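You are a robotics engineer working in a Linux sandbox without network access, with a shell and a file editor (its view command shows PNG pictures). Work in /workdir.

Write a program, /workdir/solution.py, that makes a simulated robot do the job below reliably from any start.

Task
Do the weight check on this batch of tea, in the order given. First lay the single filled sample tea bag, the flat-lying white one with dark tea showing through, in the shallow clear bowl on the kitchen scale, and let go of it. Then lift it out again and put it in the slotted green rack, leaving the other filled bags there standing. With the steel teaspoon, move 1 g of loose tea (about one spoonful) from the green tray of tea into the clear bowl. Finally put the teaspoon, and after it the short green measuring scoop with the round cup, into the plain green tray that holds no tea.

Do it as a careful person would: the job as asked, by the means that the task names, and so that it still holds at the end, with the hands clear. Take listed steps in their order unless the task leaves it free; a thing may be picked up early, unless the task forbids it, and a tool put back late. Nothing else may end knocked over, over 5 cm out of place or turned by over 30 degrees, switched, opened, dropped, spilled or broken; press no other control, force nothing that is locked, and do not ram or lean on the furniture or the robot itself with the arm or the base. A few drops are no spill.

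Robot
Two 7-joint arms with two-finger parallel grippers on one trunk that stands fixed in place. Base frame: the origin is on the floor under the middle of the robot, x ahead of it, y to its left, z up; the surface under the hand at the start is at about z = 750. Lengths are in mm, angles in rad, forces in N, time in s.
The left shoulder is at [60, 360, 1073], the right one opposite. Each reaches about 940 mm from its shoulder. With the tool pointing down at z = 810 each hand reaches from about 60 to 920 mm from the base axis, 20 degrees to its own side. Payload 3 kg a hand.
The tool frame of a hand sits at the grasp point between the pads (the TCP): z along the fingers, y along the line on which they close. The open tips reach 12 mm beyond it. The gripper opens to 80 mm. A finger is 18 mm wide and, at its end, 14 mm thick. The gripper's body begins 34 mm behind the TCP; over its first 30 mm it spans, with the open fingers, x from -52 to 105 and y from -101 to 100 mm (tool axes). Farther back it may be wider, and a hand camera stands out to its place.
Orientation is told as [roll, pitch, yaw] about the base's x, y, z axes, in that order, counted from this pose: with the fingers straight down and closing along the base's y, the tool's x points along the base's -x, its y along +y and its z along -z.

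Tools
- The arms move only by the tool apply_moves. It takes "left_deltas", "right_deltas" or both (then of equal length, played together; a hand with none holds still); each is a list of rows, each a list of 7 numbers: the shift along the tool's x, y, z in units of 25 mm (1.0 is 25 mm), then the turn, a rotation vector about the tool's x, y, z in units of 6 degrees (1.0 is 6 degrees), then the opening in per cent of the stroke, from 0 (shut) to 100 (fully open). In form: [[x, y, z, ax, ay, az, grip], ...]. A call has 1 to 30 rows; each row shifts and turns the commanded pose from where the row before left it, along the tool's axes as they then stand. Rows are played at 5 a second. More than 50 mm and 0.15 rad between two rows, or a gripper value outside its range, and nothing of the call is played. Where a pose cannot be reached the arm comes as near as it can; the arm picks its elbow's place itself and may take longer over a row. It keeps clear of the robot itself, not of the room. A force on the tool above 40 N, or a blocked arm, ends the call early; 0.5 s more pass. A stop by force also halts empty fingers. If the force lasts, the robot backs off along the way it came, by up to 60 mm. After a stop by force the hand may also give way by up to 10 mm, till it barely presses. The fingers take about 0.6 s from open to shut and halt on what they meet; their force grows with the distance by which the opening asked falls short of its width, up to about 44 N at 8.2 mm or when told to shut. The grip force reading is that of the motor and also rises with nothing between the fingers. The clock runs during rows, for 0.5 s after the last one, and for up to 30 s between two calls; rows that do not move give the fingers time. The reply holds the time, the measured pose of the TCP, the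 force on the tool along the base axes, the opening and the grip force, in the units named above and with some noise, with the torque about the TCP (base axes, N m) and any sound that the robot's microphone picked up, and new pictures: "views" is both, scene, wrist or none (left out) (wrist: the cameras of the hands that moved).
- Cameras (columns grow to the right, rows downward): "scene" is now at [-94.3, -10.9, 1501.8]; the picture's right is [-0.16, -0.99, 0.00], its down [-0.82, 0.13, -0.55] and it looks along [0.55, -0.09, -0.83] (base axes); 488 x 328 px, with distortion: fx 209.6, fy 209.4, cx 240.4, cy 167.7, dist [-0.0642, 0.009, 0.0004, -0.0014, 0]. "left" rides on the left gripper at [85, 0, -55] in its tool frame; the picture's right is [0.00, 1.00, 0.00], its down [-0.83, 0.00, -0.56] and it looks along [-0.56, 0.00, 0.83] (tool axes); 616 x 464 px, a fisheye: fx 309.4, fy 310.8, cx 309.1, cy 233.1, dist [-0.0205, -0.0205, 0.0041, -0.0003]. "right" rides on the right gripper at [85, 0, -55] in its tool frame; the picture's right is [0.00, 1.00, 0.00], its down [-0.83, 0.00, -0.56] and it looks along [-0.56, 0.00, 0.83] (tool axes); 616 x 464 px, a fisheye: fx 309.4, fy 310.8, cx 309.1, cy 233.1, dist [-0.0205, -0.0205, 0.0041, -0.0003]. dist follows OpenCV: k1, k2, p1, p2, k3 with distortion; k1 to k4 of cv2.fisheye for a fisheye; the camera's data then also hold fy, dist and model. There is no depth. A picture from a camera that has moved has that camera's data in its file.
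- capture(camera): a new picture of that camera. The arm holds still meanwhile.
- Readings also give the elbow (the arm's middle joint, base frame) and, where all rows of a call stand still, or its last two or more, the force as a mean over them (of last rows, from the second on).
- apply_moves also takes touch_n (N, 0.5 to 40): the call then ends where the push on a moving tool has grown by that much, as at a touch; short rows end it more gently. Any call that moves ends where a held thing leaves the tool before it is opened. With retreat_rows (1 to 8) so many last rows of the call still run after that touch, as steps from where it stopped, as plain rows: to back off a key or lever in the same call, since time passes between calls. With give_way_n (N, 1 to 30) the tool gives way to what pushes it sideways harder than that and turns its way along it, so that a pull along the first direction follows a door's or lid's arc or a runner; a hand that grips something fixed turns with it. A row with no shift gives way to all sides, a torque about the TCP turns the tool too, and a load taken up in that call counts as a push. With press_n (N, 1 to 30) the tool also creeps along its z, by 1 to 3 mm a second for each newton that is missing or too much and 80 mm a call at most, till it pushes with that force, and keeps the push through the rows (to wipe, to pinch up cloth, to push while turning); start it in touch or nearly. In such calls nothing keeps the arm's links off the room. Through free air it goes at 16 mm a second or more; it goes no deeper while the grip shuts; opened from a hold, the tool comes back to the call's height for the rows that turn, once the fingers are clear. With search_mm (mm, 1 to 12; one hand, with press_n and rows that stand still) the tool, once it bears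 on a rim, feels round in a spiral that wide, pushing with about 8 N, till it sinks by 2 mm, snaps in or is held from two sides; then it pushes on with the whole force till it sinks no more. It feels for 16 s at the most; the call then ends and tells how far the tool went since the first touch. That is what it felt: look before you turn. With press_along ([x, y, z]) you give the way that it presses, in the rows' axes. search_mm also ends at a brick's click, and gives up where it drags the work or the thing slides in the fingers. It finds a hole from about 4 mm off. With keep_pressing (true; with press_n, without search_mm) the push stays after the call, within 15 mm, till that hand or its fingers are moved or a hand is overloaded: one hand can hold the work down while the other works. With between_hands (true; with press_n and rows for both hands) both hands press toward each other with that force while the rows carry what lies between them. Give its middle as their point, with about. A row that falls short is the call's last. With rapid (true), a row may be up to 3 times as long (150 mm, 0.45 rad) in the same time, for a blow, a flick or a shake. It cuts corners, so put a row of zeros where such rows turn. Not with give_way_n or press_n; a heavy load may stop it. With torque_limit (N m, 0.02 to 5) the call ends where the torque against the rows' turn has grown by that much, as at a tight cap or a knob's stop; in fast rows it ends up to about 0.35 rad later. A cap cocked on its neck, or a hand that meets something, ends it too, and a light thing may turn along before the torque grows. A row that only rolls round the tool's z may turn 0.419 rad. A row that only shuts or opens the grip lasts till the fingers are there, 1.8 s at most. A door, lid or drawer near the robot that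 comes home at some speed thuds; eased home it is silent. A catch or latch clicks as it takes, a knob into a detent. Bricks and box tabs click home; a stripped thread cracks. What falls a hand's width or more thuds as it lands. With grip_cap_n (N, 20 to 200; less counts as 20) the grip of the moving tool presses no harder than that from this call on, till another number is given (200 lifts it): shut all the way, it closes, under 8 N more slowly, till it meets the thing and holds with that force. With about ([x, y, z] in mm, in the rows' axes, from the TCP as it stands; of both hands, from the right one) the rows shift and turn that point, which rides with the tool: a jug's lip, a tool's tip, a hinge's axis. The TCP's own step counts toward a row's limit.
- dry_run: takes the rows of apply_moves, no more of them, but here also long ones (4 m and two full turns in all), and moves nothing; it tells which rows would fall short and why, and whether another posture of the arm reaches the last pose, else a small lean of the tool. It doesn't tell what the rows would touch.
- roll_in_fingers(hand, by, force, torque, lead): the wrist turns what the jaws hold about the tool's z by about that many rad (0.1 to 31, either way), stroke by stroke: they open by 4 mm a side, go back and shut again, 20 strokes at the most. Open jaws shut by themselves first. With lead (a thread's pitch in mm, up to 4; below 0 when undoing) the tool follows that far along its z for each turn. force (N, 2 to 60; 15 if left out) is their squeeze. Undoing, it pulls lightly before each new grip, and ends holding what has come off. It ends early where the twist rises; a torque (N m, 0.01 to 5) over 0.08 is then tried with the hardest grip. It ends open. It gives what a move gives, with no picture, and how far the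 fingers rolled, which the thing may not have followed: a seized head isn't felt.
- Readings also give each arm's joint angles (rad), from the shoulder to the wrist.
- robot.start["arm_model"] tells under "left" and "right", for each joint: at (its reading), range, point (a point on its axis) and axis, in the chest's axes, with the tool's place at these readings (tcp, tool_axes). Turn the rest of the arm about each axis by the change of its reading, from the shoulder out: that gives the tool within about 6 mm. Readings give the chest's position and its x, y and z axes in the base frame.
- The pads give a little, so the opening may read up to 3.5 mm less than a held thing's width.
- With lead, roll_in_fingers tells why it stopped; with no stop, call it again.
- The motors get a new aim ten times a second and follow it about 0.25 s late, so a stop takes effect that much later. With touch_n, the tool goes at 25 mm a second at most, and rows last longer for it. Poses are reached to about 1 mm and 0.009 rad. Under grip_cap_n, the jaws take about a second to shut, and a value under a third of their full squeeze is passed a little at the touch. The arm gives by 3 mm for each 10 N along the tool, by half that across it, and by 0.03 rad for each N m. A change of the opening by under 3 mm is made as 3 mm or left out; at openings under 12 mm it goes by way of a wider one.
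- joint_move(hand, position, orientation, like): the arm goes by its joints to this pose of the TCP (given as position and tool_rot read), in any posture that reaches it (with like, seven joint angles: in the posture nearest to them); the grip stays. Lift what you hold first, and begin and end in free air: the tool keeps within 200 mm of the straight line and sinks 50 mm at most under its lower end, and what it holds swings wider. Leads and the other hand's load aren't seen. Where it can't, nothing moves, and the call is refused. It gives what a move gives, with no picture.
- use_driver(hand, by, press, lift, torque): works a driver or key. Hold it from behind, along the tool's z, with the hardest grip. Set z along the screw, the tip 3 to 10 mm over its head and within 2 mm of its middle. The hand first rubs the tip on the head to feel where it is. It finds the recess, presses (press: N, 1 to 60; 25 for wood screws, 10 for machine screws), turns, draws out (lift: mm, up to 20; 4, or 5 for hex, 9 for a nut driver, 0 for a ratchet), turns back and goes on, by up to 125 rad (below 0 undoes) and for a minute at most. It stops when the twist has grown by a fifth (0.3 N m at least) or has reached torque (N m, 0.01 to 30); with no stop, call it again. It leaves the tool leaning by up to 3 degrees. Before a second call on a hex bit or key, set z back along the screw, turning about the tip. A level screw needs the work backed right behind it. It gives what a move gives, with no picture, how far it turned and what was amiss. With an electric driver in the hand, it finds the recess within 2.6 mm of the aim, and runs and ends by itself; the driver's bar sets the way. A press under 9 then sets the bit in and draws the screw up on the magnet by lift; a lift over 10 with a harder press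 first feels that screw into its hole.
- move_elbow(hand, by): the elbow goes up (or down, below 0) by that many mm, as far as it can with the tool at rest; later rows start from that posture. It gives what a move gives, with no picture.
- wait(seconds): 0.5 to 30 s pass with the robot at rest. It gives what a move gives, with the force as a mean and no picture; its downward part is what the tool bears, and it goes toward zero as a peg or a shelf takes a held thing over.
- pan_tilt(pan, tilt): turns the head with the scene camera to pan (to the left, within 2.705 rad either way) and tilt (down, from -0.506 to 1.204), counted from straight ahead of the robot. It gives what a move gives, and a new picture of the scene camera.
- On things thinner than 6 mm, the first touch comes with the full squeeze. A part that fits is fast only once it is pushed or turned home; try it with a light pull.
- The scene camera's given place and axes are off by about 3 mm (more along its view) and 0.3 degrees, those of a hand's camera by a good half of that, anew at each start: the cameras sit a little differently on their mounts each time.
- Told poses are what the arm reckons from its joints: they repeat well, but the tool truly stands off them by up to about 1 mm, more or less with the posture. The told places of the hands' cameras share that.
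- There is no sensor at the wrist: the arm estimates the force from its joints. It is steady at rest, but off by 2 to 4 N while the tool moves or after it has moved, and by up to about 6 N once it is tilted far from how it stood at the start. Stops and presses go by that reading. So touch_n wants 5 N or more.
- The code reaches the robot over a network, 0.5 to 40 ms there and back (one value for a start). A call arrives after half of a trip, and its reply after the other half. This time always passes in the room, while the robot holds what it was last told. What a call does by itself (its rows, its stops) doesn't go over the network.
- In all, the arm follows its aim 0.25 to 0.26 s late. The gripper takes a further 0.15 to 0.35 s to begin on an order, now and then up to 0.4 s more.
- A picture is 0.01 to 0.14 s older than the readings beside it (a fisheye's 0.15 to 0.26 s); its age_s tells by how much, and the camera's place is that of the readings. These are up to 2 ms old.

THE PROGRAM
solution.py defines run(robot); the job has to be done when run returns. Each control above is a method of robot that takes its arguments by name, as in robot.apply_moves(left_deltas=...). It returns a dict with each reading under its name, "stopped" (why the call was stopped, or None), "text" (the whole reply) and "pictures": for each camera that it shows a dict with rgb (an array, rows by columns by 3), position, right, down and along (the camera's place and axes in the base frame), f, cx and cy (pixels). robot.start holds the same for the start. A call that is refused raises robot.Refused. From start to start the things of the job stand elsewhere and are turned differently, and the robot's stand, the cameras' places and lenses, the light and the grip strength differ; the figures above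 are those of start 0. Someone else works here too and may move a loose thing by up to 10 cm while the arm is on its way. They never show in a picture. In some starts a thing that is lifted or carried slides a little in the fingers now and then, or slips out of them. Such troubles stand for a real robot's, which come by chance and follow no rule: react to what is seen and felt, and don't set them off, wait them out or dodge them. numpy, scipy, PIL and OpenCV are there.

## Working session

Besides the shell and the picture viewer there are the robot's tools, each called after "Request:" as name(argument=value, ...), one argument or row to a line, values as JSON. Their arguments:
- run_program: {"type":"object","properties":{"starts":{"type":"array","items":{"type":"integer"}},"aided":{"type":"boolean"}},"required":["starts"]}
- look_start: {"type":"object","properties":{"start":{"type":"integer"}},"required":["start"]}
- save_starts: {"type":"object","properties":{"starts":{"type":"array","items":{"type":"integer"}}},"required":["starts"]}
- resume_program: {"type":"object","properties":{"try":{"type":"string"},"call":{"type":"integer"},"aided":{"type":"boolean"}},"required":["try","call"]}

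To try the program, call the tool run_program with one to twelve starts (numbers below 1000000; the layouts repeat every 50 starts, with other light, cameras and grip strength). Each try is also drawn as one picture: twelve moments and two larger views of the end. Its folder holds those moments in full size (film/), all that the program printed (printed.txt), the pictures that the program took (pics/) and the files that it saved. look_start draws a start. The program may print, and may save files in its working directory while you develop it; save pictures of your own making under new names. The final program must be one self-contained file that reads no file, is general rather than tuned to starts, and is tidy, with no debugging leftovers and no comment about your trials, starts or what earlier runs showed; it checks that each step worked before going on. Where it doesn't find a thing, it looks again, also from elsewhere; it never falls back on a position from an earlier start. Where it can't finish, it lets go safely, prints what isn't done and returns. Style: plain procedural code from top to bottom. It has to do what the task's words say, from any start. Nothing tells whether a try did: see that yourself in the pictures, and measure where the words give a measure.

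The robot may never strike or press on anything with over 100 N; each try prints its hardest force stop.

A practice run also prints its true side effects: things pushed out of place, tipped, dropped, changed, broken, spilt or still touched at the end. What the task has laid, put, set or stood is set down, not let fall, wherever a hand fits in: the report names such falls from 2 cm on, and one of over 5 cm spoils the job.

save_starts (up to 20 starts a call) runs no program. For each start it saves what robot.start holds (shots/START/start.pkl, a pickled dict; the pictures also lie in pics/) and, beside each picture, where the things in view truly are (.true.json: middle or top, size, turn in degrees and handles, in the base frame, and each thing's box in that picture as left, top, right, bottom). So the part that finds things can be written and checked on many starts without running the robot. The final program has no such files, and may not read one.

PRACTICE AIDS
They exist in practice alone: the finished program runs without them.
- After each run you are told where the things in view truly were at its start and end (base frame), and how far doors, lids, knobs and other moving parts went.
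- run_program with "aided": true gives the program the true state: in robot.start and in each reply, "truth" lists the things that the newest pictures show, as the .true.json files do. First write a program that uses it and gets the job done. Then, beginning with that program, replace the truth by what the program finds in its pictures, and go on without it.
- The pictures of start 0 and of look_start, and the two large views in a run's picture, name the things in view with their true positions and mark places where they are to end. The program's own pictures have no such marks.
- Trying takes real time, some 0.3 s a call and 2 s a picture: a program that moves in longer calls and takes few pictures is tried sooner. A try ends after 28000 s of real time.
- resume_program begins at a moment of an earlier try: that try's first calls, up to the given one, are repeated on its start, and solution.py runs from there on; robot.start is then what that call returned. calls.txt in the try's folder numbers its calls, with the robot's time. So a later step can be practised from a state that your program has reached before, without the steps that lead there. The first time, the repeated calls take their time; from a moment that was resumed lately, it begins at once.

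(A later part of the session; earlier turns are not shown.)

```bash
cd /workdir; cat src/a_head.py src/c_motion.py src/d_find.py
```

```text
"""Weight check of a batch of tea, done with the right arm and its hand camera.

Lengths are in mm and angles in degrees. The pose of a thing is [x, y, z of what it stands on, yaw].
The pose of a hand is [x, y, z of its TCP, yaw, lean, roll].
"""
import contextlib
import itertools
from types import SimpleNamespace

import cv2
import numpy as np
from scipy.optimize import minimize
from scipy.spatial.transform import Rotation

TABLE = 750.0
DOWN = np.diag([-1.0, 1.0, -1.0])
UP = np.array([0.0, 0.0, 1.0])


class Mishap(Exception):
    """An attempt at a step went wrong."""


# ---------------------------------------------------------------- geometry

def turn(yaw=0.0, pitch=0.0, roll=0.0):
    return Rotation.from_euler('ZYX', [yaw, pitch, roll], degrees=True).as_matrix()


def axes(yaw=0.0, lean=0.0, roll=0.0):
    """Axes of a hand that points down. A positive lean raises its camera."""
    return turn(yaw, lean, roll) @ DOWN


def wrap(angle, period=360.0):
    return (angle + period / 2) % period - period / 2


def ramp(value, low, high):
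    return np.clip((value - low) / (high - low), 0.0, 1.0)


def placed(pose, points):
    """Points given in a thing's own axes, in the base frame."""
    return np.asarray(points, float) @ turn(pose[3]).T + pose[:3]


def lattice(xs, ys, zs):
    return np.stack(np.meshgrid(xs, ys, zs, indexing='ij'), axis=-1).reshape(-1, 3).astype(float)


def oblong(length, width, z):
    return np.array([[length, -width, 2 * z], [length, width, 2 * z], [-length, width, 2 * z],
                     [-length, -width, 2 * z], [length, -width, 2 * z]]) / 2


def arc(radius, z, first=0.0, last=360.0):
    angles = np.radians(np.linspace(first, last, 37))
    return np.column_stack([radius * np.cos(angles), radius * np.sin(angles), np.full(37, z)])


def mirrored(half):
    """Closed outline from its left half, which is listed from the front end to the back end."""
    half = np.array(half, float)
    return np.vstack([half, half[::-1] * [1, -1, 1], half[:1]])


def trace(outline, spacing):
    """Evenly spaced points on a counter-clockwise outline, and its outward normals there."""
    along = np.concatenate([[0], np.cumsum(np.linalg.norm(np.diff(outline, axis=0), axis=1))])
    marks = np.linspace(0, along[-1], int(along[-1] / spacing) + 1)
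    ends = np.column_stack([np.interp(marks, along, outline[:, k]) for k in range(3)])
    normals = np.cross(np.diff(ends, axis=0), UP)
    return (ends[1:] + ends[:-1]) / 2, normals / np.linalg.norm(normals, axis=1, keepdims=True)


def edge(colour, outline, spacing, inside, outside, weight=1.0):
    """Part of a shape: the colour is there just inside the outline, and is not there just outside it."""
    points, normals = trace(outline, spacing)
    inner = np.vstack([points - depth * normals for depth in inside])
    outer = np.vstack([points + depth * normals for depth in outside])
    weights = np.concatenate([np.full(len(inner), 0.5 / len(inner)), np.full(len(outer), -0.5 / len(outer))])
    return colour, np.vstack([inner, outer]), weight * weights


def fill(colour, points, weight):
    """Part of a shape: the colour is there at all these points."""
    return colour, points, np.full(len(points), weight / len(points))


# ---------------------------------------------------------------- what the things look like

SPOON_OUTLINE = mirrored([[69.5, 1.2, 7.5], [68.7, 4.9, 7.3], [65, 8.7, 7], [58.6, 12, 6.8], [51, 14.2, 6.8],
                          [44, 14.6, 7.2], [36.6, 13.4, 8], [30.6, 10.9, 9], [26.4, 7.2, 10.3], [23.6, 3, 11.3],
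                          [18, 2.3, 12], [9, 2, 11], [-15, 3, 7], [-45, 4, 2.5], [-66, 4.2, 2], [-70, 2.5, 3]])
UPTURNED_OUTLINE = SPOON_OUTLINE @ [[1, 0, -0.097], [0, 1, 0], [0, 0, -1]] + 15.2 * UP
SCOOP_OUTLINE = np.vstack([[[49, -4.5, 25], [49, 4.5, 25]], arc(25.2, 25, 17, 343), [[49, -4.5, 25]]])
RACK_FRONT = np.array([[40, 151, 41], [-75, 151, 43], [-85, 125, 45], [-85, -125, 45], [-75, -151, 43], [40, -151, 41]])
TRAY = [edge('greenish', oblong(289, 155, 60), 6, (2, 6), (2, 5), 0.5),
        fill('green', trace(oblong(262, 128, 57), 8)[0], 0.25)]
STAIN = lattice([15, 25, 35], [-20, -10, 0, 10, 20], [12])
TRAY_INSIDE = lattice(np.arange(-100, 101, 10), np.arange(-36, 37, 12), [30])

# For each kind of thing: its parts, and the angle after which it looks the same again.
SHAPES = {
    'tea tray': (TRAY + [fill('dark', TRAY_INSIDE, 0.25)], 180),
    'plain tray': (TRAY + [fill('greenish', TRAY_INSIDE, 0.25)], 180),
    'rack': ([edge('pale', RACK_FRONT, 4, (2, 6, 10), (2, 6, 10))], 360),
    'basket': ([edge('pink', oblong(312, 136, 73), 6, (2, 5), (2, 6))], 180),
    'bowl': ([edge('white', arc(79.5, 70), 4, (2, 6, 12), (2, 6), 0.8),
              fill('white', lattice(np.arange(-45, 46, 15), np.arange(-45, 46, 15), [45]), 0.2)], 1),
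    'bag': ([edge('grey', oblong(100, 72, 6), 4, (3, 8, 16), (3, 8), 0.95),
             fill('dim', STAIN, 0.05), fill('dim', STAIN * [-1, 1, 1], -0.05)], 360),
    'bag in bowl': ([edge('dim', oblong(42, 64, 14) + [25, 0, 0], 4, (4, 9, 15), (5, 10)),
                     fill('coloured', trace(oblong(58, 80, 14) + [25, 0, 0], 4)[0], -3)], 360),
    'spoon': ([edge('steel', SPOON_OUTLINE, 2, (1.2, 2.2), (1.5, 4, 7), 0.85),
               fill('steel', lattice(np.arange(34, 61, 4), [-6, -2, 2, 6], [8]), 0.15)], 360),
    'upturned spoon': ([edge('steel', UPTURNED_OUTLINE, 2, (1.2, 2.2), (1.5, 4, 7), 0.85),
                        fill('steel', lattice(np.arange(34, 61, 4), [-6, -2, 2, 6], [6]), 0.15)], 360),
    'scoop': ([edge('greenish', SCOOP_OUTLINE, 2, (1.5, 4), (1.5, 4, 8), 0.8),
               fill('greenish', lattice(np.arange(28, 47, 3), [-2, 2], [25]), 0.1),
               fill('green', arc(18, 22), 0.1)], 360),
    'fallen scoop': ([edge('greenish', arc(1, 22) * [26, 19, 1], 2, (3, 7, 11), (5, 10, 18, 28), 0.85),
                      fill('green', arc(8, 22), 0.15)], 180),
    'spoon in tray': ([edge('not green', SPOON_OUTLINE, 2, (1.2, 2.2), (1.5, 4, 7))], 360),
    'scoop in tray': ([edge('contour', arc(25.2, 25), 2, (0,), (-6, -4, 4))], 1),
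}
SPOON_ROLLS = {roll: (SPOON_OUTLINE - 7 * UP) @ turn(0, 0, roll).T + 7 * UP for roll in range(-18, 19, 6)}
SHAPES.update({('spoon', roll): ([edge('steel', outline, 2, (0.6, 1.5), (0.6, 1.5, 3))], 360)
               for roll, outline in SPOON_ROLLS.items()})


# ---------------------------------------------------------------- how much room the things and the hand take

# Rounded boxes (middle x, half length, half width, corner radius, height). A box that is lower than the
# one before it is a hollow in that one.
TRAY_BOXES = [(0, 145, 78, 8, 60), (0, 131, 64, 8, 42), (0, 125, 58, 8, 22)]
BOXES = {
    'tea tray': TRAY_BOXES[:2],
    'plain tray': TRAY_BOXES + [(0, 119, 52, 8, 3)],
    'rack': [(162, 247, 151, 10, 47), (-66, 18, 120, 0, 64), (157, 205, 117, 0, 26), (232, 177, 130, 0, 126)],
    'basket': [(0, 156, 68, 8, 73), (63, 93, 50, 0, 95)],
    'bowl': [(0, 112, 112, 112, 32), (0, 80, 80, 80, 70), (0, 70, 70, 70, 54), (0, 61, 61, 61, 43),
             (0, 52, 52, 52, 35)],
    'bag': [(0, 50, 36, 0, 17)],
    'spoon': [(-22, 48, 5, 0, 12), (47, 23, 15, 12, 13)],
    'scoop': [(36, 13, 7, 0, 24), (0, 26, 26, 26, 25)],
}
HAND = np.vstack([lattice([-23, 0, 23], np.linspace(-101, 101, 27), [-34]),
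                  lattice([-31, 31], np.linspace(-101, 101, 27), [-50, -75, -100]),
                  lattice([-52, -40], [-18, -6, 6, 18], [-46, -84]),
                  lattice([75, 88, 100, 113], [-19, -6, 6, 19], [-52, -85])])
CAMERA = np.array([85.0, 0.0, -55.0])
SHOULDER = np.array([60.0, -360.0, 1073.0])


def ground(things, points, margin=0.0):
    """Height of the table, or of what stands on it, under these points; things count as wider by the margin."""
    top = np.full(points.shape[:-1], TABLE)
    for kind, pose in things.items():
        local = (points - pose[:3]) @ turn(pose[3])
        relief, before = np.full(top.shape, -np.inf), 0
        for middle, length, width, radius, height in BOXES[kind]:
            x, y = np.abs(local[..., 0] - middle) - length + radius, np.abs(local[..., 1]) - width + radius
            outside = np.hypot(np.maximum(x, 0), np.maximum(y, 0)) + np.minimum(np.maximum(x, y), 0) - radius
            relief[outside < (margin if height > before else -margin)] = height
            before = height
        top = np.maximum(top, pose[2] + relief)
    return top


def without(things, *kinds):
    return {kind: pose for kind, pose in things.items() if kind not in kinds}


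def carried(hand, points):
    """Points given in the tool's axes, in the base frame."""
    return np.asarray(points, float) @ axes(*hand[3:]).T + hand[:3]


def finger_points(opening):
    tips = lattice([-9, 0, 9], opening / 2 + np.array([0, 7, 14]), [12, -10])
    knuckles = lattice([-10, 10], [opening / 2 + 26], [-22])
    one = np.vstack([tips, knuckles])
    return np.vstack([one, one * [1, -1, 1]])


def headroom(things, points, margin):
    """How far these points may sink before one of them meets something."""
    return np.min(points[..., 2] - ground(things, points, margin))


def slack(things, hand, opening):
    """How far the hand may sink from this pose. Nearly shut fingers go into a thing, which keeps room for them."""
    fingers = carried(hand, finger_points(opening))
    if opening < 16:
        fingers[:, 2] = np.maximum(fingers[:, 2], TABLE + 32)
    return min(headroom(things, carried(hand, HAND), 5) - 3, headroom(things, fingers, 2) + 1)


def off_the_wall(things, hand):
    """Room between the hand and the wall at the table's right end, which is a metre from the rack."""
    return carried(hand, HAND)[:, 1].min() - (things['rack'][1] - 980)


def fits(things, hand, opening):
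    return within_reach(hand) and slack(things, hand, opening) >= 0 and off_the_wall(things, hand) >= 0


def easy_yaw(hand):
    """The hand's yaw at which the wrist stands in the middle of its range."""
    return 45 + np.degrees(np.arctan2(hand[1] - SHOULDER[1], hand[0] - SHOULDER[0]))


def unwound(hand):
    """The same pose, with its yaw counted the way the wrist can get there."""
    hand = np.array(hand, float)
    hand[3] = easy_yaw(hand) + wrap(hand[3] - easy_yaw(hand))
    return hand


def stretch(hand):
    """Distance from the shoulder to the wrist; the arm is straight at about 720."""
    wrist = (carried(hand, [0, 0, -207]) - SHOULDER) @ axes(*hand[3:])
    return np.hypot(np.hypot(wrist[0], wrist[1]) - 88, wrist[2])


def within_reach(hand):
    return stretch(hand) < 712


# ---------------------------------------------------------------- moving

def hand_pose(job, side='right'):
    roll, lean, yaw = np.degrees(job.reply[side + '_tool_rot'])
    hand = np.array([*job.reply[side + '_position'], yaw, lean, roll])
    return unwound(hand) if side == 'right' else hand


def raised(hand, by):
    return hand + [0, 0, by, 0, 0, 0]


def rows_along(start, goals, opening, step, twist):
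    rows = []
    for goal in goals:
        change = np.asarray(goal, float) - start
        count = int(max(np.linalg.norm(change[:3]) / step, np.linalg.norm(change[3:]) / twist)) + 1
        poses = np.linspace(start, goal, count + 1)
        for before, after in zip(poses, poses[1:]):
            frame = axes(*before[3:])
            spin = Rotation.from_matrix(frame.T @ axes(*after[3:])).as_rotvec(degrees=True)
            rows.append([*((after - before)[:3] @ frame / 25), *(spin / 6), opening / 0.8])
        start = poses[-1]
    return [[float(value) for value in row] for row in rows]


def move(job, goals, opening=None, step=35, twist=7, rest=0, side='right', **options):
    """Move the hand through these poses and rest there for some rows. Returns why it stopped early, if it did."""
    if opening is not None:
        job.opening[side] = opening
    rows = rows_along(hand_pose(job, side), goals, job.opening[side], step, twist)
    rows += [[0.0] * 6 + [job.opening[side] / 0.8]] * rest
    for first in range(0, len(rows), 30):
        job.reply = job.robot.apply_moves(**{side + '_deltas': rows[first:first + 30]}, **options)
        if job.reply['stopped']:
            return job.reply['stopped']
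    return None


def move_freely(job, goals, side='right', **options):
    """A move that should meet nothing and arrive."""
    stopped = move(job, goals, side=side, **options)
    if stopped:
        raise Mishap(stopped)
    if goals and np.abs(hand_pose(job, side) - goals[-1]).max() > 8:
        raise Mishap('the hand did not get there')


def drawn_in(hand):
    """The pose, shifted toward the shoulder if it is out of reach."""
    toward = (SHOULDER - hand[:3]) * [1, 1, 0]
    return hand if within_reach(hand) else hand + [*toward / np.linalg.norm(toward) * (stretch(hand) - 700), 0, 0, 0]


def travel(job, goal, load=(), pivot=(0, 0, 0), **options):
    """Go up, across and down to a pose, keeping the hand and the points of its load clear of everything.

    The pivot is the point of the tool that goes straight while the hand turns.
    """
    start, goal = hand_pose(job), unwound(goal)
    body = np.vstack([HAND, finger_points(job.reply['right_opening']), *load])
    way = np.linspace(start, goal, 25)
    way[:, :3] += np.linspace(carried(start, pivot), carried(goal, pivot), 25) - [carried(hand, pivot) for hand in way]
    detour = [drawn_in(hand) for hand in way[4:-1:4] if abs(goal[3] - start[3]) > 60 or not within_reach(hand)]
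    lacks = [(hand[2], 22 - headroom(job.things, carried(hand, body), 12)) for hand in [*way, *detour]]
    if max(lack for _, lack in lacks) <= 0:
        return move_freely(job, [*detour, goal], **options)
    height = max(z + lack for z, lack in lacks)
    move_freely(job, [raised(hand, max(height - hand[2], 0)) for hand in (start, *detour, goal)] + [goal], **options)


def wound_up(job):
    """Whether the shoulder has swung far round or the wrist is flipping over: the arm then soon meets its stops."""
    _, _, shoulder, _, forearm, wrist, _ = job.reply['right_joint angles']
    return abs(shoulder) > 1.4 or (abs(forearm) > 1.2 and wrist < -0.03)


def change_posture(job, hand, like):
    """Go to a pose by the joints, in a posture like this one, if the arm finds a way."""
    with contextlib.suppress(job.robot.Refused):
        job.reply = job.robot.joint_move(hand='right', position=hand[:3].tolist(), like=[float(q) for q in like],
                                         orientation=np.radians(wrap(hand[:2:-1])).tolist())


def ease_arm(job):
    """Keep the elbow up and the wrist bent the usual way, with the hand where it is."""
    if abs(job.reply['right_joint angles'][2]) > 0.45:
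        job.reply = job.robot.move_elbow(hand='right', by=200)
    if wound_up(job):
        trunk, pitch, shoulder, elbow, forearm, wrist, twist = job.reply['right_joint angles']
        eased = np.clip(forearm, -1.5, 1.5)
        like = [trunk + shoulder, pitch, 0, elbow, eased, max(wrist, 0.15), twist + forearm - eased]
        change_posture(job, hand_pose(job), like)


def straighten_wrist(job):
    """Tilt the hand a little toward the line of the forearm, if the wrist is bent backward."""
    hand, (*_, wrist, twist) = hand_pose(job), job.reply['right_joint angles']
    tilt = Rotation.from_rotvec(np.clip(-wrist, 0, 0.1) * np.array([np.sin(twist), np.cos(twist), 0]))
    angles = Rotation.from_matrix(axes(*hand[3:]) @ tilt.as_matrix() @ DOWN).as_euler('ZYX', degrees=True)
    move(job, [unwound([*hand[:3], *angles])])


def unwind(job):
    """Get a wound-up arm back to its usual posture: near where it is, or else high over the table."""
    for _ in range(4):
        if wound_up(job):
            move(job, [raised(hand_pose(job), max(0, TABLE + 120 - hand_pose(job)[2]))])
            straighten_wrist(job)
            ease_arm(job)
    if wound_up(job):
        move(job, [raised(hand_pose(job), 1040 - hand_pose(job)[2])])
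        change_posture(job, np.array([600, -200, 1000, 0, 0, 0]), [0.2, 0.3, 0, 1.7, 0, 1.1, 0.2])


def reachable(job, goal):
    rows = rows_along(hand_pose(job), [raised(goal, 80), goal], job.opening['right'], 150, 30)
    return 'fall short' not in job.robot.dry_run(right_deltas=rows)['text']


def cheapest(job, options):
    """Of (cost, hand pose, ...) options, the one with the least cost that the arm can take."""
    for option in sorted(options, key=lambda option: option[0])[:25]:
        if reachable(job, option[1]):
            return option
    return None


def shifted_camera(picture, shift):
    return {**picture, 'position': picture['position'] + shift @ [picture['right'], picture['down'], picture['along']]}


def look(job):
    """A picture from the right hand, once it has come to rest."""
    ease_arm(job)
    move(job, [], rest=1)
    picture = job.robot.capture(camera='right')['pictures']['right']
    picture['maps'] = colour_maps(picture, job.gains, job.reply['right_opening'])
    return shifted_camera(picture, job.camera_shift)


# ---------------------------------------------------------------- finding the things

CONTAINERS = ('tea tray', 'plain tray', 'rack', 'basket', 'bowl')
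LOOSE = ('bag', 'spoon', 'scoop')
LEAST_LIKENESS = {'tea tray': 0.55, 'plain tray': 0.6, 'rack': 0.7, 'basket': 0.33, 'bowl': 0.6,
                  'bag': 0.62, 'bag in bowl': 0.45, 'spoon': 0.5, 'spoon in tray': 0.47, 'scoop': 0.75,
                  'scoop in tray': 0.52, 'fallen scoop': 0.8}
LEAST_IN_PASSING = {'tea tray': 0.17, 'plain tray': 0.23, 'rack': 0.3, 'bowl': 0.4}
# Where a thing looks different: the container, the shape to look for there, and how far from its middle.
LOOKS_INSIDE = {'bag': ('bowl', 'bag in bowl', 18), 'spoon': ('plain tray', 'spoon in tray', 90),
                'scoop': ('plain tray', 'scoop in tray', 110)}
VIEW_HEIGHT = {'tea tray': 320, 'plain tray': 320, 'rack': 280, 'basket': 340, 'bowl': 250,
               'bag': 200, 'spoon': 200, 'scoop': 190}
OVERVIEWS = np.array([[560, -380, 1030, 0, 20, 0], [690, -350, 1030, 0, 10, 0], [690, -30, 1030, 0, 8, 0],
                      [560, -50, 1030, 0, 20, 0], [500, 130, 1030, 0, 12, 0]], float)
OTHER_OVERVIEWS = np.array([[480, 60, 960, 0, 15, 0], [620, 60, 990, 0, 0, 0], [660, -160, 980, 0, 10, 0],
                            [480, -180, 960, 0, 15, 0], [640, -450, 990, 0, 10, 0], [480, -450, 960, 0, 15, 0]], float)


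def inside(pose, place, things):
    x, y, _ = (pose[:3] - things[place][:3]) @ turn(things[place][3])
    middle, length, width, _, _ = BOXES[place][2]
    return abs(x - middle) < length and abs(y) < width and pose[2] < TABLE + 46


def lies_in(job, kind, place):
    return inside(job.things[kind], place, job.things)


def spot(job, picture, kind, middle, reach):
    """Pose of a thing in a picture, and by how much its likeness is above the least that counts."""
    supports = without(job.things, *LOOSE) if kind in LOOSE else {}
    pose, score = search(picture, kind, middle, reach, supports)
    found = [(pose, score - LEAST_LIKENESS[kind])]
    if kind == 'scoop' and found[0][1] <= 0:
        pose, score = search(picture, 'fallen scoop', middle, reach, supports)
        if ground(supports, pose[:3], 8) == TABLE:
            found.append((pose, min(score - LEAST_LIKENESS['fallen scoop'], 0.01)))
    place, shape, spread = LOOKS_INSIDE.get(kind, (None, None, None))
    if place in supports and np.linalg.norm(supports[place][:2] - middle[:2]) < reach:
        pose, score = search(picture, shape, supports[place], spread, supports)
        if inside(pose, place, supports):
            found.append((pose, score - LEAST_LIKENESS[shape]))
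    return max(found, key=lambda entry: entry[1])


def survey(job, kinds):
    """Look over the table for these things, from a second round of places if any of them doesn't show."""
    for overviews in (OVERVIEWS, OTHER_OVERVIEWS):
        pictures = []
        for hand in overviews:
            travel(job, hand, opening=80)
            pictures.append(look(job))
        missing = []
        for kind in kinds:
            found = [spot(job, picture, kind, picture['position'] + [40, 0, 0], 260) for picture in pictures]
            pose, surplus = max(found, key=lambda entry: entry[1])
            if surplus > 0:
                job.things[kind] = pose
            else:
                missing.append(kind)
        kinds = missing
        if not kinds:
            return
    raise Mishap('the ' + ' and the '.join(kinds) + ' cannot be found')


def hand_with_camera_at(place, yaw, lean):
    return np.array([*(place - axes(yaw, lean) @ CAMERA), yaw, lean, 0])


def viewpoint(job, kind):
    """A pose within reach from which the camera sees a thing from as straight above as it can."""
    pose, height = job.things[kind], VIEW_HEIGHT[kind]
    for lean in range(15, -30, -5):
        hand = hand_with_camera_at(pose[:3] + [-height * np.tan(np.radians(22 - lean)), 0, height], 0, lean)
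        hand[1] -= min(0, off_the_wall(job.things, hand))
        if within_reach(hand):
            break
    return hand


def locate(job, kind):
    """Measure a thing from close above. If it isn't where it was, search the table for it."""
    for _ in range(4):
        before = job.things[kind]
        travel(job, viewpoint(job, kind), opening=80)
        picture = look(job)
        pose, surplus = spot(job, picture, kind, before, 130)
        if surplus <= 0:
            survey(job, [kind])
            continue
        job.things[kind] = pose
        if np.linalg.norm(pose[:2] - before[:2]) < 45:
            return picture
    raise Mishap(f'the {kind} cannot be made out')


def check_in_passing(job, picture, kind):
    """See that a container is still in its place. The hand hides part of it, so it isn't doubted more than twice."""
    before = job.things[kind]
    pose, score = search(picture, kind, before, 110, {})
    still = likeness(picture, kind, before)
    elsewhere = score > still + 0.1 and np.linalg.norm(pose[:2] - before[:2]) > 12
    if (elsewhere or still < LEAST_IN_PASSING[kind]) and job.doubts.count(kind) < 2:
        job.doubts.append(kind)
        raise Mishap(f'the {kind} seems to have been moved')


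def calibrate_camera(job):
    """Find how the camera sits on its mount: seen from two sides, the bowl has to show at one and the same place."""
    bowl = job.things['bowl']
    pictures = []
    for yaw in (-90, 90):
        travel(job, hand_with_camera_at(bowl[:3] + UP * 235, yaw, 22))
        pictures.append(look(job))

    def misfit(guess):
        pose = bowl + [*guess[3:], 0, 0]
        return -sum(likeness(shifted_camera(picture, guess[:3]), 'bowl', pose) for picture in pictures) / 2

    best = minimize(misfit, np.zeros(5), method='Powell', bounds=[(-12, 12)] * 5, options={'xtol': 0.05, 'ftol': 1e-5})
    if -best.fun > LEAST_LIKENESS['bowl']:
        job.camera_shift = job.camera_shift + best.x[:3]
        job.things['bowl'] = bowl + [*best.x[3:], 0, 0]
```

```bash
cd /workdir; cat src/b_vision.py src/e_handle.py
```

```text
# ---------------------------------------------------------------- seeing

def project(picture, points):
    """Columns and rows at which a hand's fisheye camera shows these points."""
    seen = (points - picture['position']) @ np.array([picture['right'], picture['down'], picture['along']]).T
    radius = np.hypot(seen[..., 0], seen[..., 1]) + 1e-9
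    angle = np.minimum(np.arctan2(radius, seen[..., 2]), 1.5)
    scale = angle * np.polyval([*picture['dist'][3::-1], 1.0], angle ** 2) / radius
    return picture['f'] * scale * seen[..., 0] + picture['cx'], picture['fy'] * scale * seen[..., 1] + picture['cy']


def sample(picture, image, points):
    """Values of an image from this picture at points of the base frame."""
    columns, rows = (np.atleast_2d(values).astype(np.float32) for values in project(picture, points))
    values = cv2.remap(image, columns, rows, cv2.INTER_LINEAR)
    return values if points.ndim == 3 else values[0]


def white_balance(picture):
    """Gains for red, green and blue that take the tint out of the bright, nearly colourless parts of a picture."""
    rgb = picture['rgb'].reshape(-1, 3) + 4.0
    gains = rgb[:, 1:2] / rgb
    pale = (np.abs(np.log(gains)).max(axis=1) < 0.25) & (rgb[:, 1] > 110) & (rgb.max(axis=1) < 250)
    return np.median(gains[pale], axis=0) if pale.sum() > 5000 else np.ones(3)


def colour_maps(picture, gains, opening):
    """For each colour a map that is +1 where it shows, -1 where it doesn't, and 0 where the hand hides the view."""
    rgb = (cv2.GaussianBlur(picture['rgb'].astype(np.float32), (0, 0), 0.6) + 4) * gains
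    red, blue = np.log(rgb[..., 0] / rgb[..., 1]), np.log(rgb[..., 2] / rgb[..., 1])
    light = rgb.max(axis=2)
    neutral = ramp(np.abs(red), 0.25, 0.1) * ramp(np.abs(blue), 0.3, 0.15)
    shade = cv2.GaussianBlur(np.log(rgb + 20), (0, 0), 0.8)
    slope = np.linalg.norm(np.gradient(shade, axis=(0, 1)), axis=(0, 3))
    maps = {
        'contour': ramp(slope, 0.02, 0.08),
        'red': ramp(red, 0.15, 0.35) * ramp(blue, 0.2, 0.1) * ramp(blue, -0.4, -0.25),
        'pink': ramp(red, 0.12, 0.3) * ramp(blue, 0.04, 0.13),
        'green': ramp(red, -0.03, -0.17) * ramp(blue, -0.45, -0.65) * ramp(light, 45, 70),
        'greenish': ramp(red, 0.0, -0.1) * ramp(light, 55, 85),
        'pale': ramp(red, 0.05, -0.08) * ramp(blue, -0.12, -0.25) * ramp(blue, -0.8, -0.6),
        'white': neutral * ramp(light, 95, 135),
        'grey': neutral * ramp(light, 65, 95),
        'steel': ramp(red, 0.42, 0.2) * (0.6 + 0.4 * ramp(light, 70, 110)) * ramp(red, -0.3, -0.15),
        'not green': ramp(red, -0.3, -0.1) * ramp(red, 0.42, 0.2),
        'dark': ramp(light, 105, 70),
        'coloured': 0.5 + 0.5 * ramp(np.abs(red), 0.15, 0.3),
        'dim': ramp(np.abs(red), 0.3, 0.15) * 3 * np.log(230 / np.clip(light, 90, 230)),
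    }
    rows, columns = np.indices(light.shape)
    across, down = (columns - picture['cx']) / picture['f'], (rows - picture['cy']) / picture['fy']
    fingers = (down > 0.24) & (np.abs(across) > np.arctan(opening / 220) - 0.04)
    free = (np.hypot(across, down) < 1.05) & (down < 0.5) & ~fingers
    return {name: ((2 * image - 1) * free).astype(np.float32) for name, image in maps.items()}


def likeness(picture, kind, pose):
    """How well the picture shows this kind of thing at this pose: 1 at the best, 0 for a blank."""
    return sum(weights @ sample(picture, picture['maps'][colour], placed(pose, points))
               for colour, points, weights in SHAPES[kind][0])


def sharpen(picture, kind, pose):
    """The best pose close to a rough one, and its likeness."""
    def shifted(step):
        return pose + [step[0], step[1], 0, step[2] * (SHAPES[kind][1] > 1)]
    best = minimize(lambda step: -likeness(picture, kind, shifted(step)), np.zeros(3), method='Nelder-Mead',
                    options={'initial_simplex': np.vstack([np.zeros(3), np.diag([2.5, 2.5, 2.0])]) - 0.5,
                             'xatol': 0.1, 'fatol': 1e-4})
    return shifted(best.x), -best.fun


def search(picture, kind, middle, reach, supports):
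    """Best pose within reach of the middle for a thing on the table or in one of the supports, and its likeness."""
    cell = 2.5
    parts, period = SHAPES[kind]
    border = int(max(np.linalg.norm(points[:, :2], axis=1).max() for _, points, _ in parts) / cell) + 2
    steps = cell * np.arange(-int(reach / cell) - border, int(reach / cell) + border + 1)
    floor = lattice(middle[0] + steps, middle[1] + steps, [0]).reshape(len(steps), len(steps), 3)
    floor[..., 2] = ground(supports, floor)
    plans = [cv2.GaussianBlur(sample(picture, picture['maps'][colour], floor + UP * points[:, 2].mean()), (0, 0), 0.6)
             for colour, points, _ in parts]
    floor = floor[border:-border, border:-border]
    found = []
    for yaw in range(0, period, 4):
        total = 0
        for plan, (_, points, weights) in zip(plans, parts):
            kernel = np.zeros((2 * border + 1, 2 * border + 1), np.float32)
            cells = np.rint(points @ turn(yaw).T / cell).astype(int) + border
            np.add.at(kernel, (cells[:, 0], cells[:, 1]), weights)
            total = total + cv2.filter2D(plan, -1, kernel)[border:-border, border:-border]
        total = np.where(floor[..., 2] < TABLE + 50, total, -1)
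        at = np.unravel_index(np.argmax(total), total.shape)
        found.append((total[at], np.array([*floor[at], wrap(yaw, period) if period > 1 else 0])))
    found.sort(key=lambda entry: -entry[0])
    return max((sharpen(picture, kind, pose) for _, pose in found[:4]), key=lambda entry: entry[1])


# ---------------------------------------------------------------- picking up and setting down

def grips(offsets, spins, leans, rolls, opening, cap, skew_cost=0.0):
    """Ways to hold a thing, the better ones first in each list. Offset and spin are the hand's, in the thing's axes."""
    return [SimpleNamespace(offset=np.array(offset, float), spin=spin, lean=lean, roll=roll, opening=opening, cap=cap,
                            cost=2 * offsets.index(offset) + 0.25 * abs(lean - leans[0]) + 0.8 * abs(roll)
                            + skew_cost * abs(wrap(spin, 180)))
            for offset, spin, lean, roll in itertools.product(offsets, spins, leans, rolls)]


BAG_PINCHES = [(10, 0, 17), (0, 0, 17), (22, 0, 17), (30, 0, 17), (30, 8, 17), (30, -8, 17), (-12, 0, 17), (-24, 0, 17)]
BAG_GRIPS = grips(BAG_PINCHES, range(0, 360, 15), (0, -10, 10), (0,), 42, 20)
BAG_GRIPS_FOR_RACK = grips(BAG_PINCHES, (90, -90), (-10, 0, -15), (0,), 42, 20)
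BAG_CORNERS = [(x, y, z) for z in (-15, 17) for x in (38, -38) for y in (0, 22, -22)]
BAG_CORNER_GRIPS = grips(BAG_CORNERS, range(0, 360, 15), (0, 15, -15, 30, -30), (0,), 34, 20)
SPOON_GRIPS = {side: grips([(-15, 0, 16 + abs(side))], (180,), (20,), (6 * side,), 26, 200) for side in (-1, 0, 1)}
SPOON_GRIP = SPOON_GRIPS[0][0]
SPOON_NECK_GRIPS = [grip for roll, height in ((0, 14), (10, 17), (15, 18), (20, 19.5))
                    for grip in grips([(11, 0, height)], (0, 180), (0, 10), {roll, -roll}, 20, 200)]
SPOON_TURNING_GRIPS = grips([(-35, 0, 22), (-50, 0, 22)], (180, 0), (0, 10), (22, -22), 22, 200)
SPOON_DRAGS = grips([(47, 0, 21), (-55, 0, 21)], range(0, 360, 30), (0, 10, -10, 20, -20, 30), (0,), 0, 200)
SCOOP_SPINS = [half + spin for half in (0, 180) for spin in range(-54, 55, 18)]
SCOOP_GRIPS = grips([(0, 0, 27)], SCOOP_SPINS, (0, -10, 10), (0, 5, -5), 68, 20, 0.05)
SLANTED_SCOOP_GRIPS = grips([(0, 0, 27)], SCOOP_SPINS, (0, -10, 10, -20, 20), range(-15, 16, 5), 68, 20, 0.05)
SCOOP_DRAGS = grips([(0, 0, 28), (0, 0, 31)], range(0, 360, 15), (0, -10, 10), range(-20, 21, 10), 6, 200)

# The openings that show that a thing is held, the one that frees it, and the points of it that touch down first.
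HELD_OPENING = {'bag': (0.7, 12), 'spoon': (0.6, 12), 'scoop': (10, 58)}
RELEASE_OPENING = {'bag': 32, 'spoon': 18, 'scoop': 59}
UNDERSIDE = {
    'bag': lattice([-5, 20], [-8, 8], [-3]),
    'spoon': np.vstack([SPOON_OUTLINE - [0, 0, 2], [[35, 0, 3], [45, 0, 0], [55, 0, 0.5], [63, 0, 2]]]),
    'scoop': np.vstack([SCOOP_OUTLINE[::3] - [0, 0, 2], arc(14, 0)[::3]]),
}
HANGING_BAG = lattice([-35, 0, 35], [-35, 0, 35], [90])


def hand_for(pose, grip):
    return unwound([*placed(pose, grip.offset), pose[3] + grip.spin, grip.lean, grip.roll])


def in_tool(grip, points):
    return (np.asarray(points, float) - grip.offset) @ axes(grip.spin, grip.lean, grip.roll)


def awkwardness(things, hand):
    """Cost of a pose for being close to other things, and for the stretch of the arm and the twist of its wrist."""
    closeness = min(max(0, 18 - headroom(things, carried(hand, HAND), 14)), 30)
    twist = abs(hand[3] - easy_yaw(hand))
    return closeness / 2 + max(0, stretch(hand) - 695) / 2 + twist / 60 + max(0, twist - 140) / 3


def fitting(job, kind, choices, shift=(0, 0)):
    """The grips that there is room for, if the thing lay this far from its place."""
    others, pose = without(job.things, kind), job.things[kind] + [*shift, 0, 0]
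    return [grip for grip in choices if fits(others, hand_for(pose, grip), grip.opening)]


def choose_grip(job, kind, choices):
    others = without(job.things, kind)
    hands = [(hand_for(job.things[kind], grip), grip) for grip in fitting(job, kind, choices)]
    best = cheapest(job, [(grip.cost + awkwardness(others, hand), hand, grip) for hand, grip in hands])
    return best and best[2]


def holding(job):
    return job.held is not None and HELD_OPENING[job.held][0] < job.reply['right_opening'] < HELD_OPENING[job.held][1]


def dangles(job):
    """Whether the bag hangs down by its whole length: it was taken by one end, or has slid to its thin seam."""
    return job.held == 'bag' and (abs(job.grip.offset[0]) > 35 or job.reply['right_opening'] < 1.55)


def check_hold(job):
    if not holding(job):
        raise Mishap(f'the {job.held} is not in the fingers')


def agree(pose, other):
    return np.linalg.norm(pose[:2] - other[:2]) < 12 and abs(wrap(pose[3] - other[3])) < 10


def approach(job, kind, choices):
    """Bring the open fingers over a thing and see that it is still there; follow it if it isn't. Returns the grip."""
    unmoved = False
    for _ in range(5):
        grip = choose_grip(job, kind, choices)
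        if not grip:
            raise Mishap(f'there is no room to take the {kind}')
        before = job.things[kind]
        travel(job, raised(hand_for(before, grip), 55), opening=grip.opening)
        pose, surplus = spot(job, look(job), kind, before, 120)
        if surplus > -0.1 and agree(pose, before):
            job.things[kind] = before + [*(pose - before)[:3] / 2, wrap(pose[3] - before[3]) / 2]
            return grip
        if unmoved:
            return grip
        if surplus > 0:
            job.things[kind] = pose
        locate(job, kind)
        unmoved = agree(job.things[kind], before)
    raise Mishap(f'the {kind} does not stay in place')


def reach_for(job, kind, choices, deeper):
    """Lower the fingers to a thing, and this much deeper unless they touch. Returns the grip and whether they did."""
    grip = approach(job, kind, choices)
    hand = hand_for(job.things[kind], grip)
    hand[3] = hand_pose(job)[3] + wrap(hand[3] - hand_pose(job)[3])
    move_freely(job, [raised(hand, 36)])
    touched = move(job, [raised(hand, 8)], step=5, touch_n=8) or move(job, [raised(hand, -deeper)], step=2, touch_n=6)
    if hand_pose(job)[2] > hand[2] + 6:
        raise Mishap(f'the fingers met something above the {kind}')
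    return grip, touched


def drag(job, kind, choices, way):
    """Draw a thing over the table through these shifts from its place, with the fingertips pressed into it."""
    for shift in way:
        choices = fitting(job, kind, choices, shift)
    reach_for(job, kind, choices, 8)
    stopped = move(job, [hand_pose(job) + [*shift, 0, 0, 0, 0] for shift in way], step=8)
    job.things[kind] = job.things[kind] + [*way[-1], 0, 0]
    move(job, [], opening=0, rest=4)
    if stopped:
        raise Mishap(stopped)
    move_freely(job, [raised(hand_pose(job), 45)], step=8)


def lane(job):
    """The x of the bare strip between the table's edge and the containers."""
    return job.things['rack'][0] - 72


def lift(job):
    """Lift the held thing, and take it away from the table's edge as soon as there is room."""
    start, body = hand_pose(job), np.vstack([HAND, finger_points(job.reply['right_opening']), job.load])
    shifts, way = np.linspace(np.clip(lane(job) - job.origin[0], 0, 70), 0, 5), []
    for height in (9, 20, 40, 60):
        hands = [start + [shift, 0, height, 0, 0, 0] for shift in shifts]
        way.append(next((hand for hand in hands if headroom(job.things, carried(hand, body), 12) > 12), hands[-1]))
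    move_freely(job, way, step=12)


def pick_up(job, kind, choices):
    grip, touched = reach_for(job, kind, choices, 8 if kind == 'spoon' else 0)
    if touched and kind != 'bag':
        move(job, [raised(hand_pose(job), 1.2)])
    move(job, [], opening=0, rest=1, grip_cap_n=grip.cap)
    move(job, [], rest=3)
    job.held, job.grip, job.source, job.origin = kind, grip, hand_pose(job), job.things.pop(kind)
    job.middle, job.load = in_tool(grip, [0, 0, 0]), in_tool(grip, UNDERSIDE[kind])
    job.droop, job.laden, job.fallen = 0.0, False, False
    check_hold(job)
    lift(job)
    check_hold(job)


def carry(job, goal, **options):
    """Travel with the held thing, leaving room for it to swing in the fingers."""
    load = HANGING_BAG if dangles(job) else job.load
    travel(job, goal, [load @ turn(0, angle) for angle in (-20, 0, 20)], job.middle, **options)
    check_hold(job)


def carry_round(job, goal):
    """Carry by way of the lane, where a thing that slips does the least harm."""
    start = hand_pose(job)
    bends = [drawn_in(np.array([x, hand[1], TABLE + 90, *hand[3:]]))
             for x, hand in ((min(start[0], lane(job)), start), (lane(job), goal))]
    for hand in [*bends, goal] if abs(goal[1] - start[1]) > 80 else [goal]:
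        if not dangles(job):
            carry(job, hand)
    if dangles(job):
        raise Mishap('the bag has slid in the fingers')


def pose_of_held(job, hand):
    """Where the held thing will lie if it is let go at this pose of the hand."""
    middle = carried(hand, job.middle)
    return np.array([*middle[:2], ground(without(job.things, *LOOSE), middle), wrap(hand[3] - job.grip.spin)])


def choose_drop(job, place, spots, spins, leans, rolls):
    """The pose that sets the held thing down most nearly flat at one of these spots of a container."""
    container, options = job.things[place], []
    for (rank, spot_in_place), spin, lean, roll in itertools.product(enumerate(spots), spins, leans, rolls):
        target = placed(container, [*spot_in_place, 0])
        hand = unwound([*target, container[3] + spin, lean, roll])
        hand[:2] += (target - carried(hand, job.middle))[:2]
        hand[2] += 1 - headroom(job.things, carried(hand, job.load), 2)
        fall = max(0, -slack(job.things, hand, RELEASE_OPENING[job.held]))
        hand[2] += fall
        if fall < 12 and within_reach(hand):
            cost = 3 * carried(hand, job.middle)[2] + rank + abs(roll) / 3 + awkwardness(job.things, hand)
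            options.append((cost, hand))
    best = cheapest(job, options)
    if not best:
        raise Mishap(f'there is no room for the {job.held} in the {place}')
    return best[1]


def set_down(job, hand):
    """Lower the held thing to this pose or till it touches, let go of it and draw back."""
    carry(job, raised(hand, 14))
    move(job, [hand], step=2.5, touch_n=6)
    job.things[job.held] = pose_of_held(job, hand_pose(job))
    move(job, [], opening=RELEASE_OPENING[job.held], rest=3)
    job.held = None
    move_freely(job, [raised(hand_pose(job), 45)], step=12)


def spare_place(job):
    """A pose of the hand low over the emptiest stretch of the table in front of the trays."""
    tray, around = job.things['tea tray'], lattice(range(-60, 61, 10), range(-80, 81, 10), [0])
    places = placed(tray, lattice([-220], range(0, 200, 20), [50]))
    return np.array([*min(places, key=lambda place: ground(job.things, place + around).mean()), tray[3], 0, 0])


def shed_bag(job):
    """If the bag doesn't show where it was let go of, it may cling to the fingers: spread them low over the table."""
    travel(job, viewpoint(job, 'bag'))
    pose, surplus = spot(job, look(job), 'bag', job.things['bag'], 130)
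    if surplus <= 0 or np.linalg.norm(pose[:2] - job.things['bag'][:2]) > 30:
        travel(job, spare_place(job), [HANGING_BAG])
        move(job, [raised(spare_place(job), height) for height in (-15, 10, -15, 10)], opening=80, rest=8)
        job.fallen = True


def is_put_in(job, kind, place, choices):
    """Whether a thing is in a container. If it fell there, that only counts where it can't be taken again."""
    locate(job, kind)
    return lies_in(job, kind, place) and not (job.fallen and choose_grip(job, kind, choices))


def put_in(job, place, spots, spins, leans, rolls=(0,)):
    """Set the held thing down in a container, and see that it lies there."""
    kind = job.held
    hand = choose_drop(job, place, spots, spins, leans, rolls)
    carry_round(job, raised(hand, 70))
    check_in_passing(job, look(job), place)
    set_down(job, hand)
    if kind == 'bag':
        shed_bag(job)
    locate(job, kind)
    if not lies_in(job, kind, place):
        raise Mishap(f'the {kind} is not in the {place}')
```

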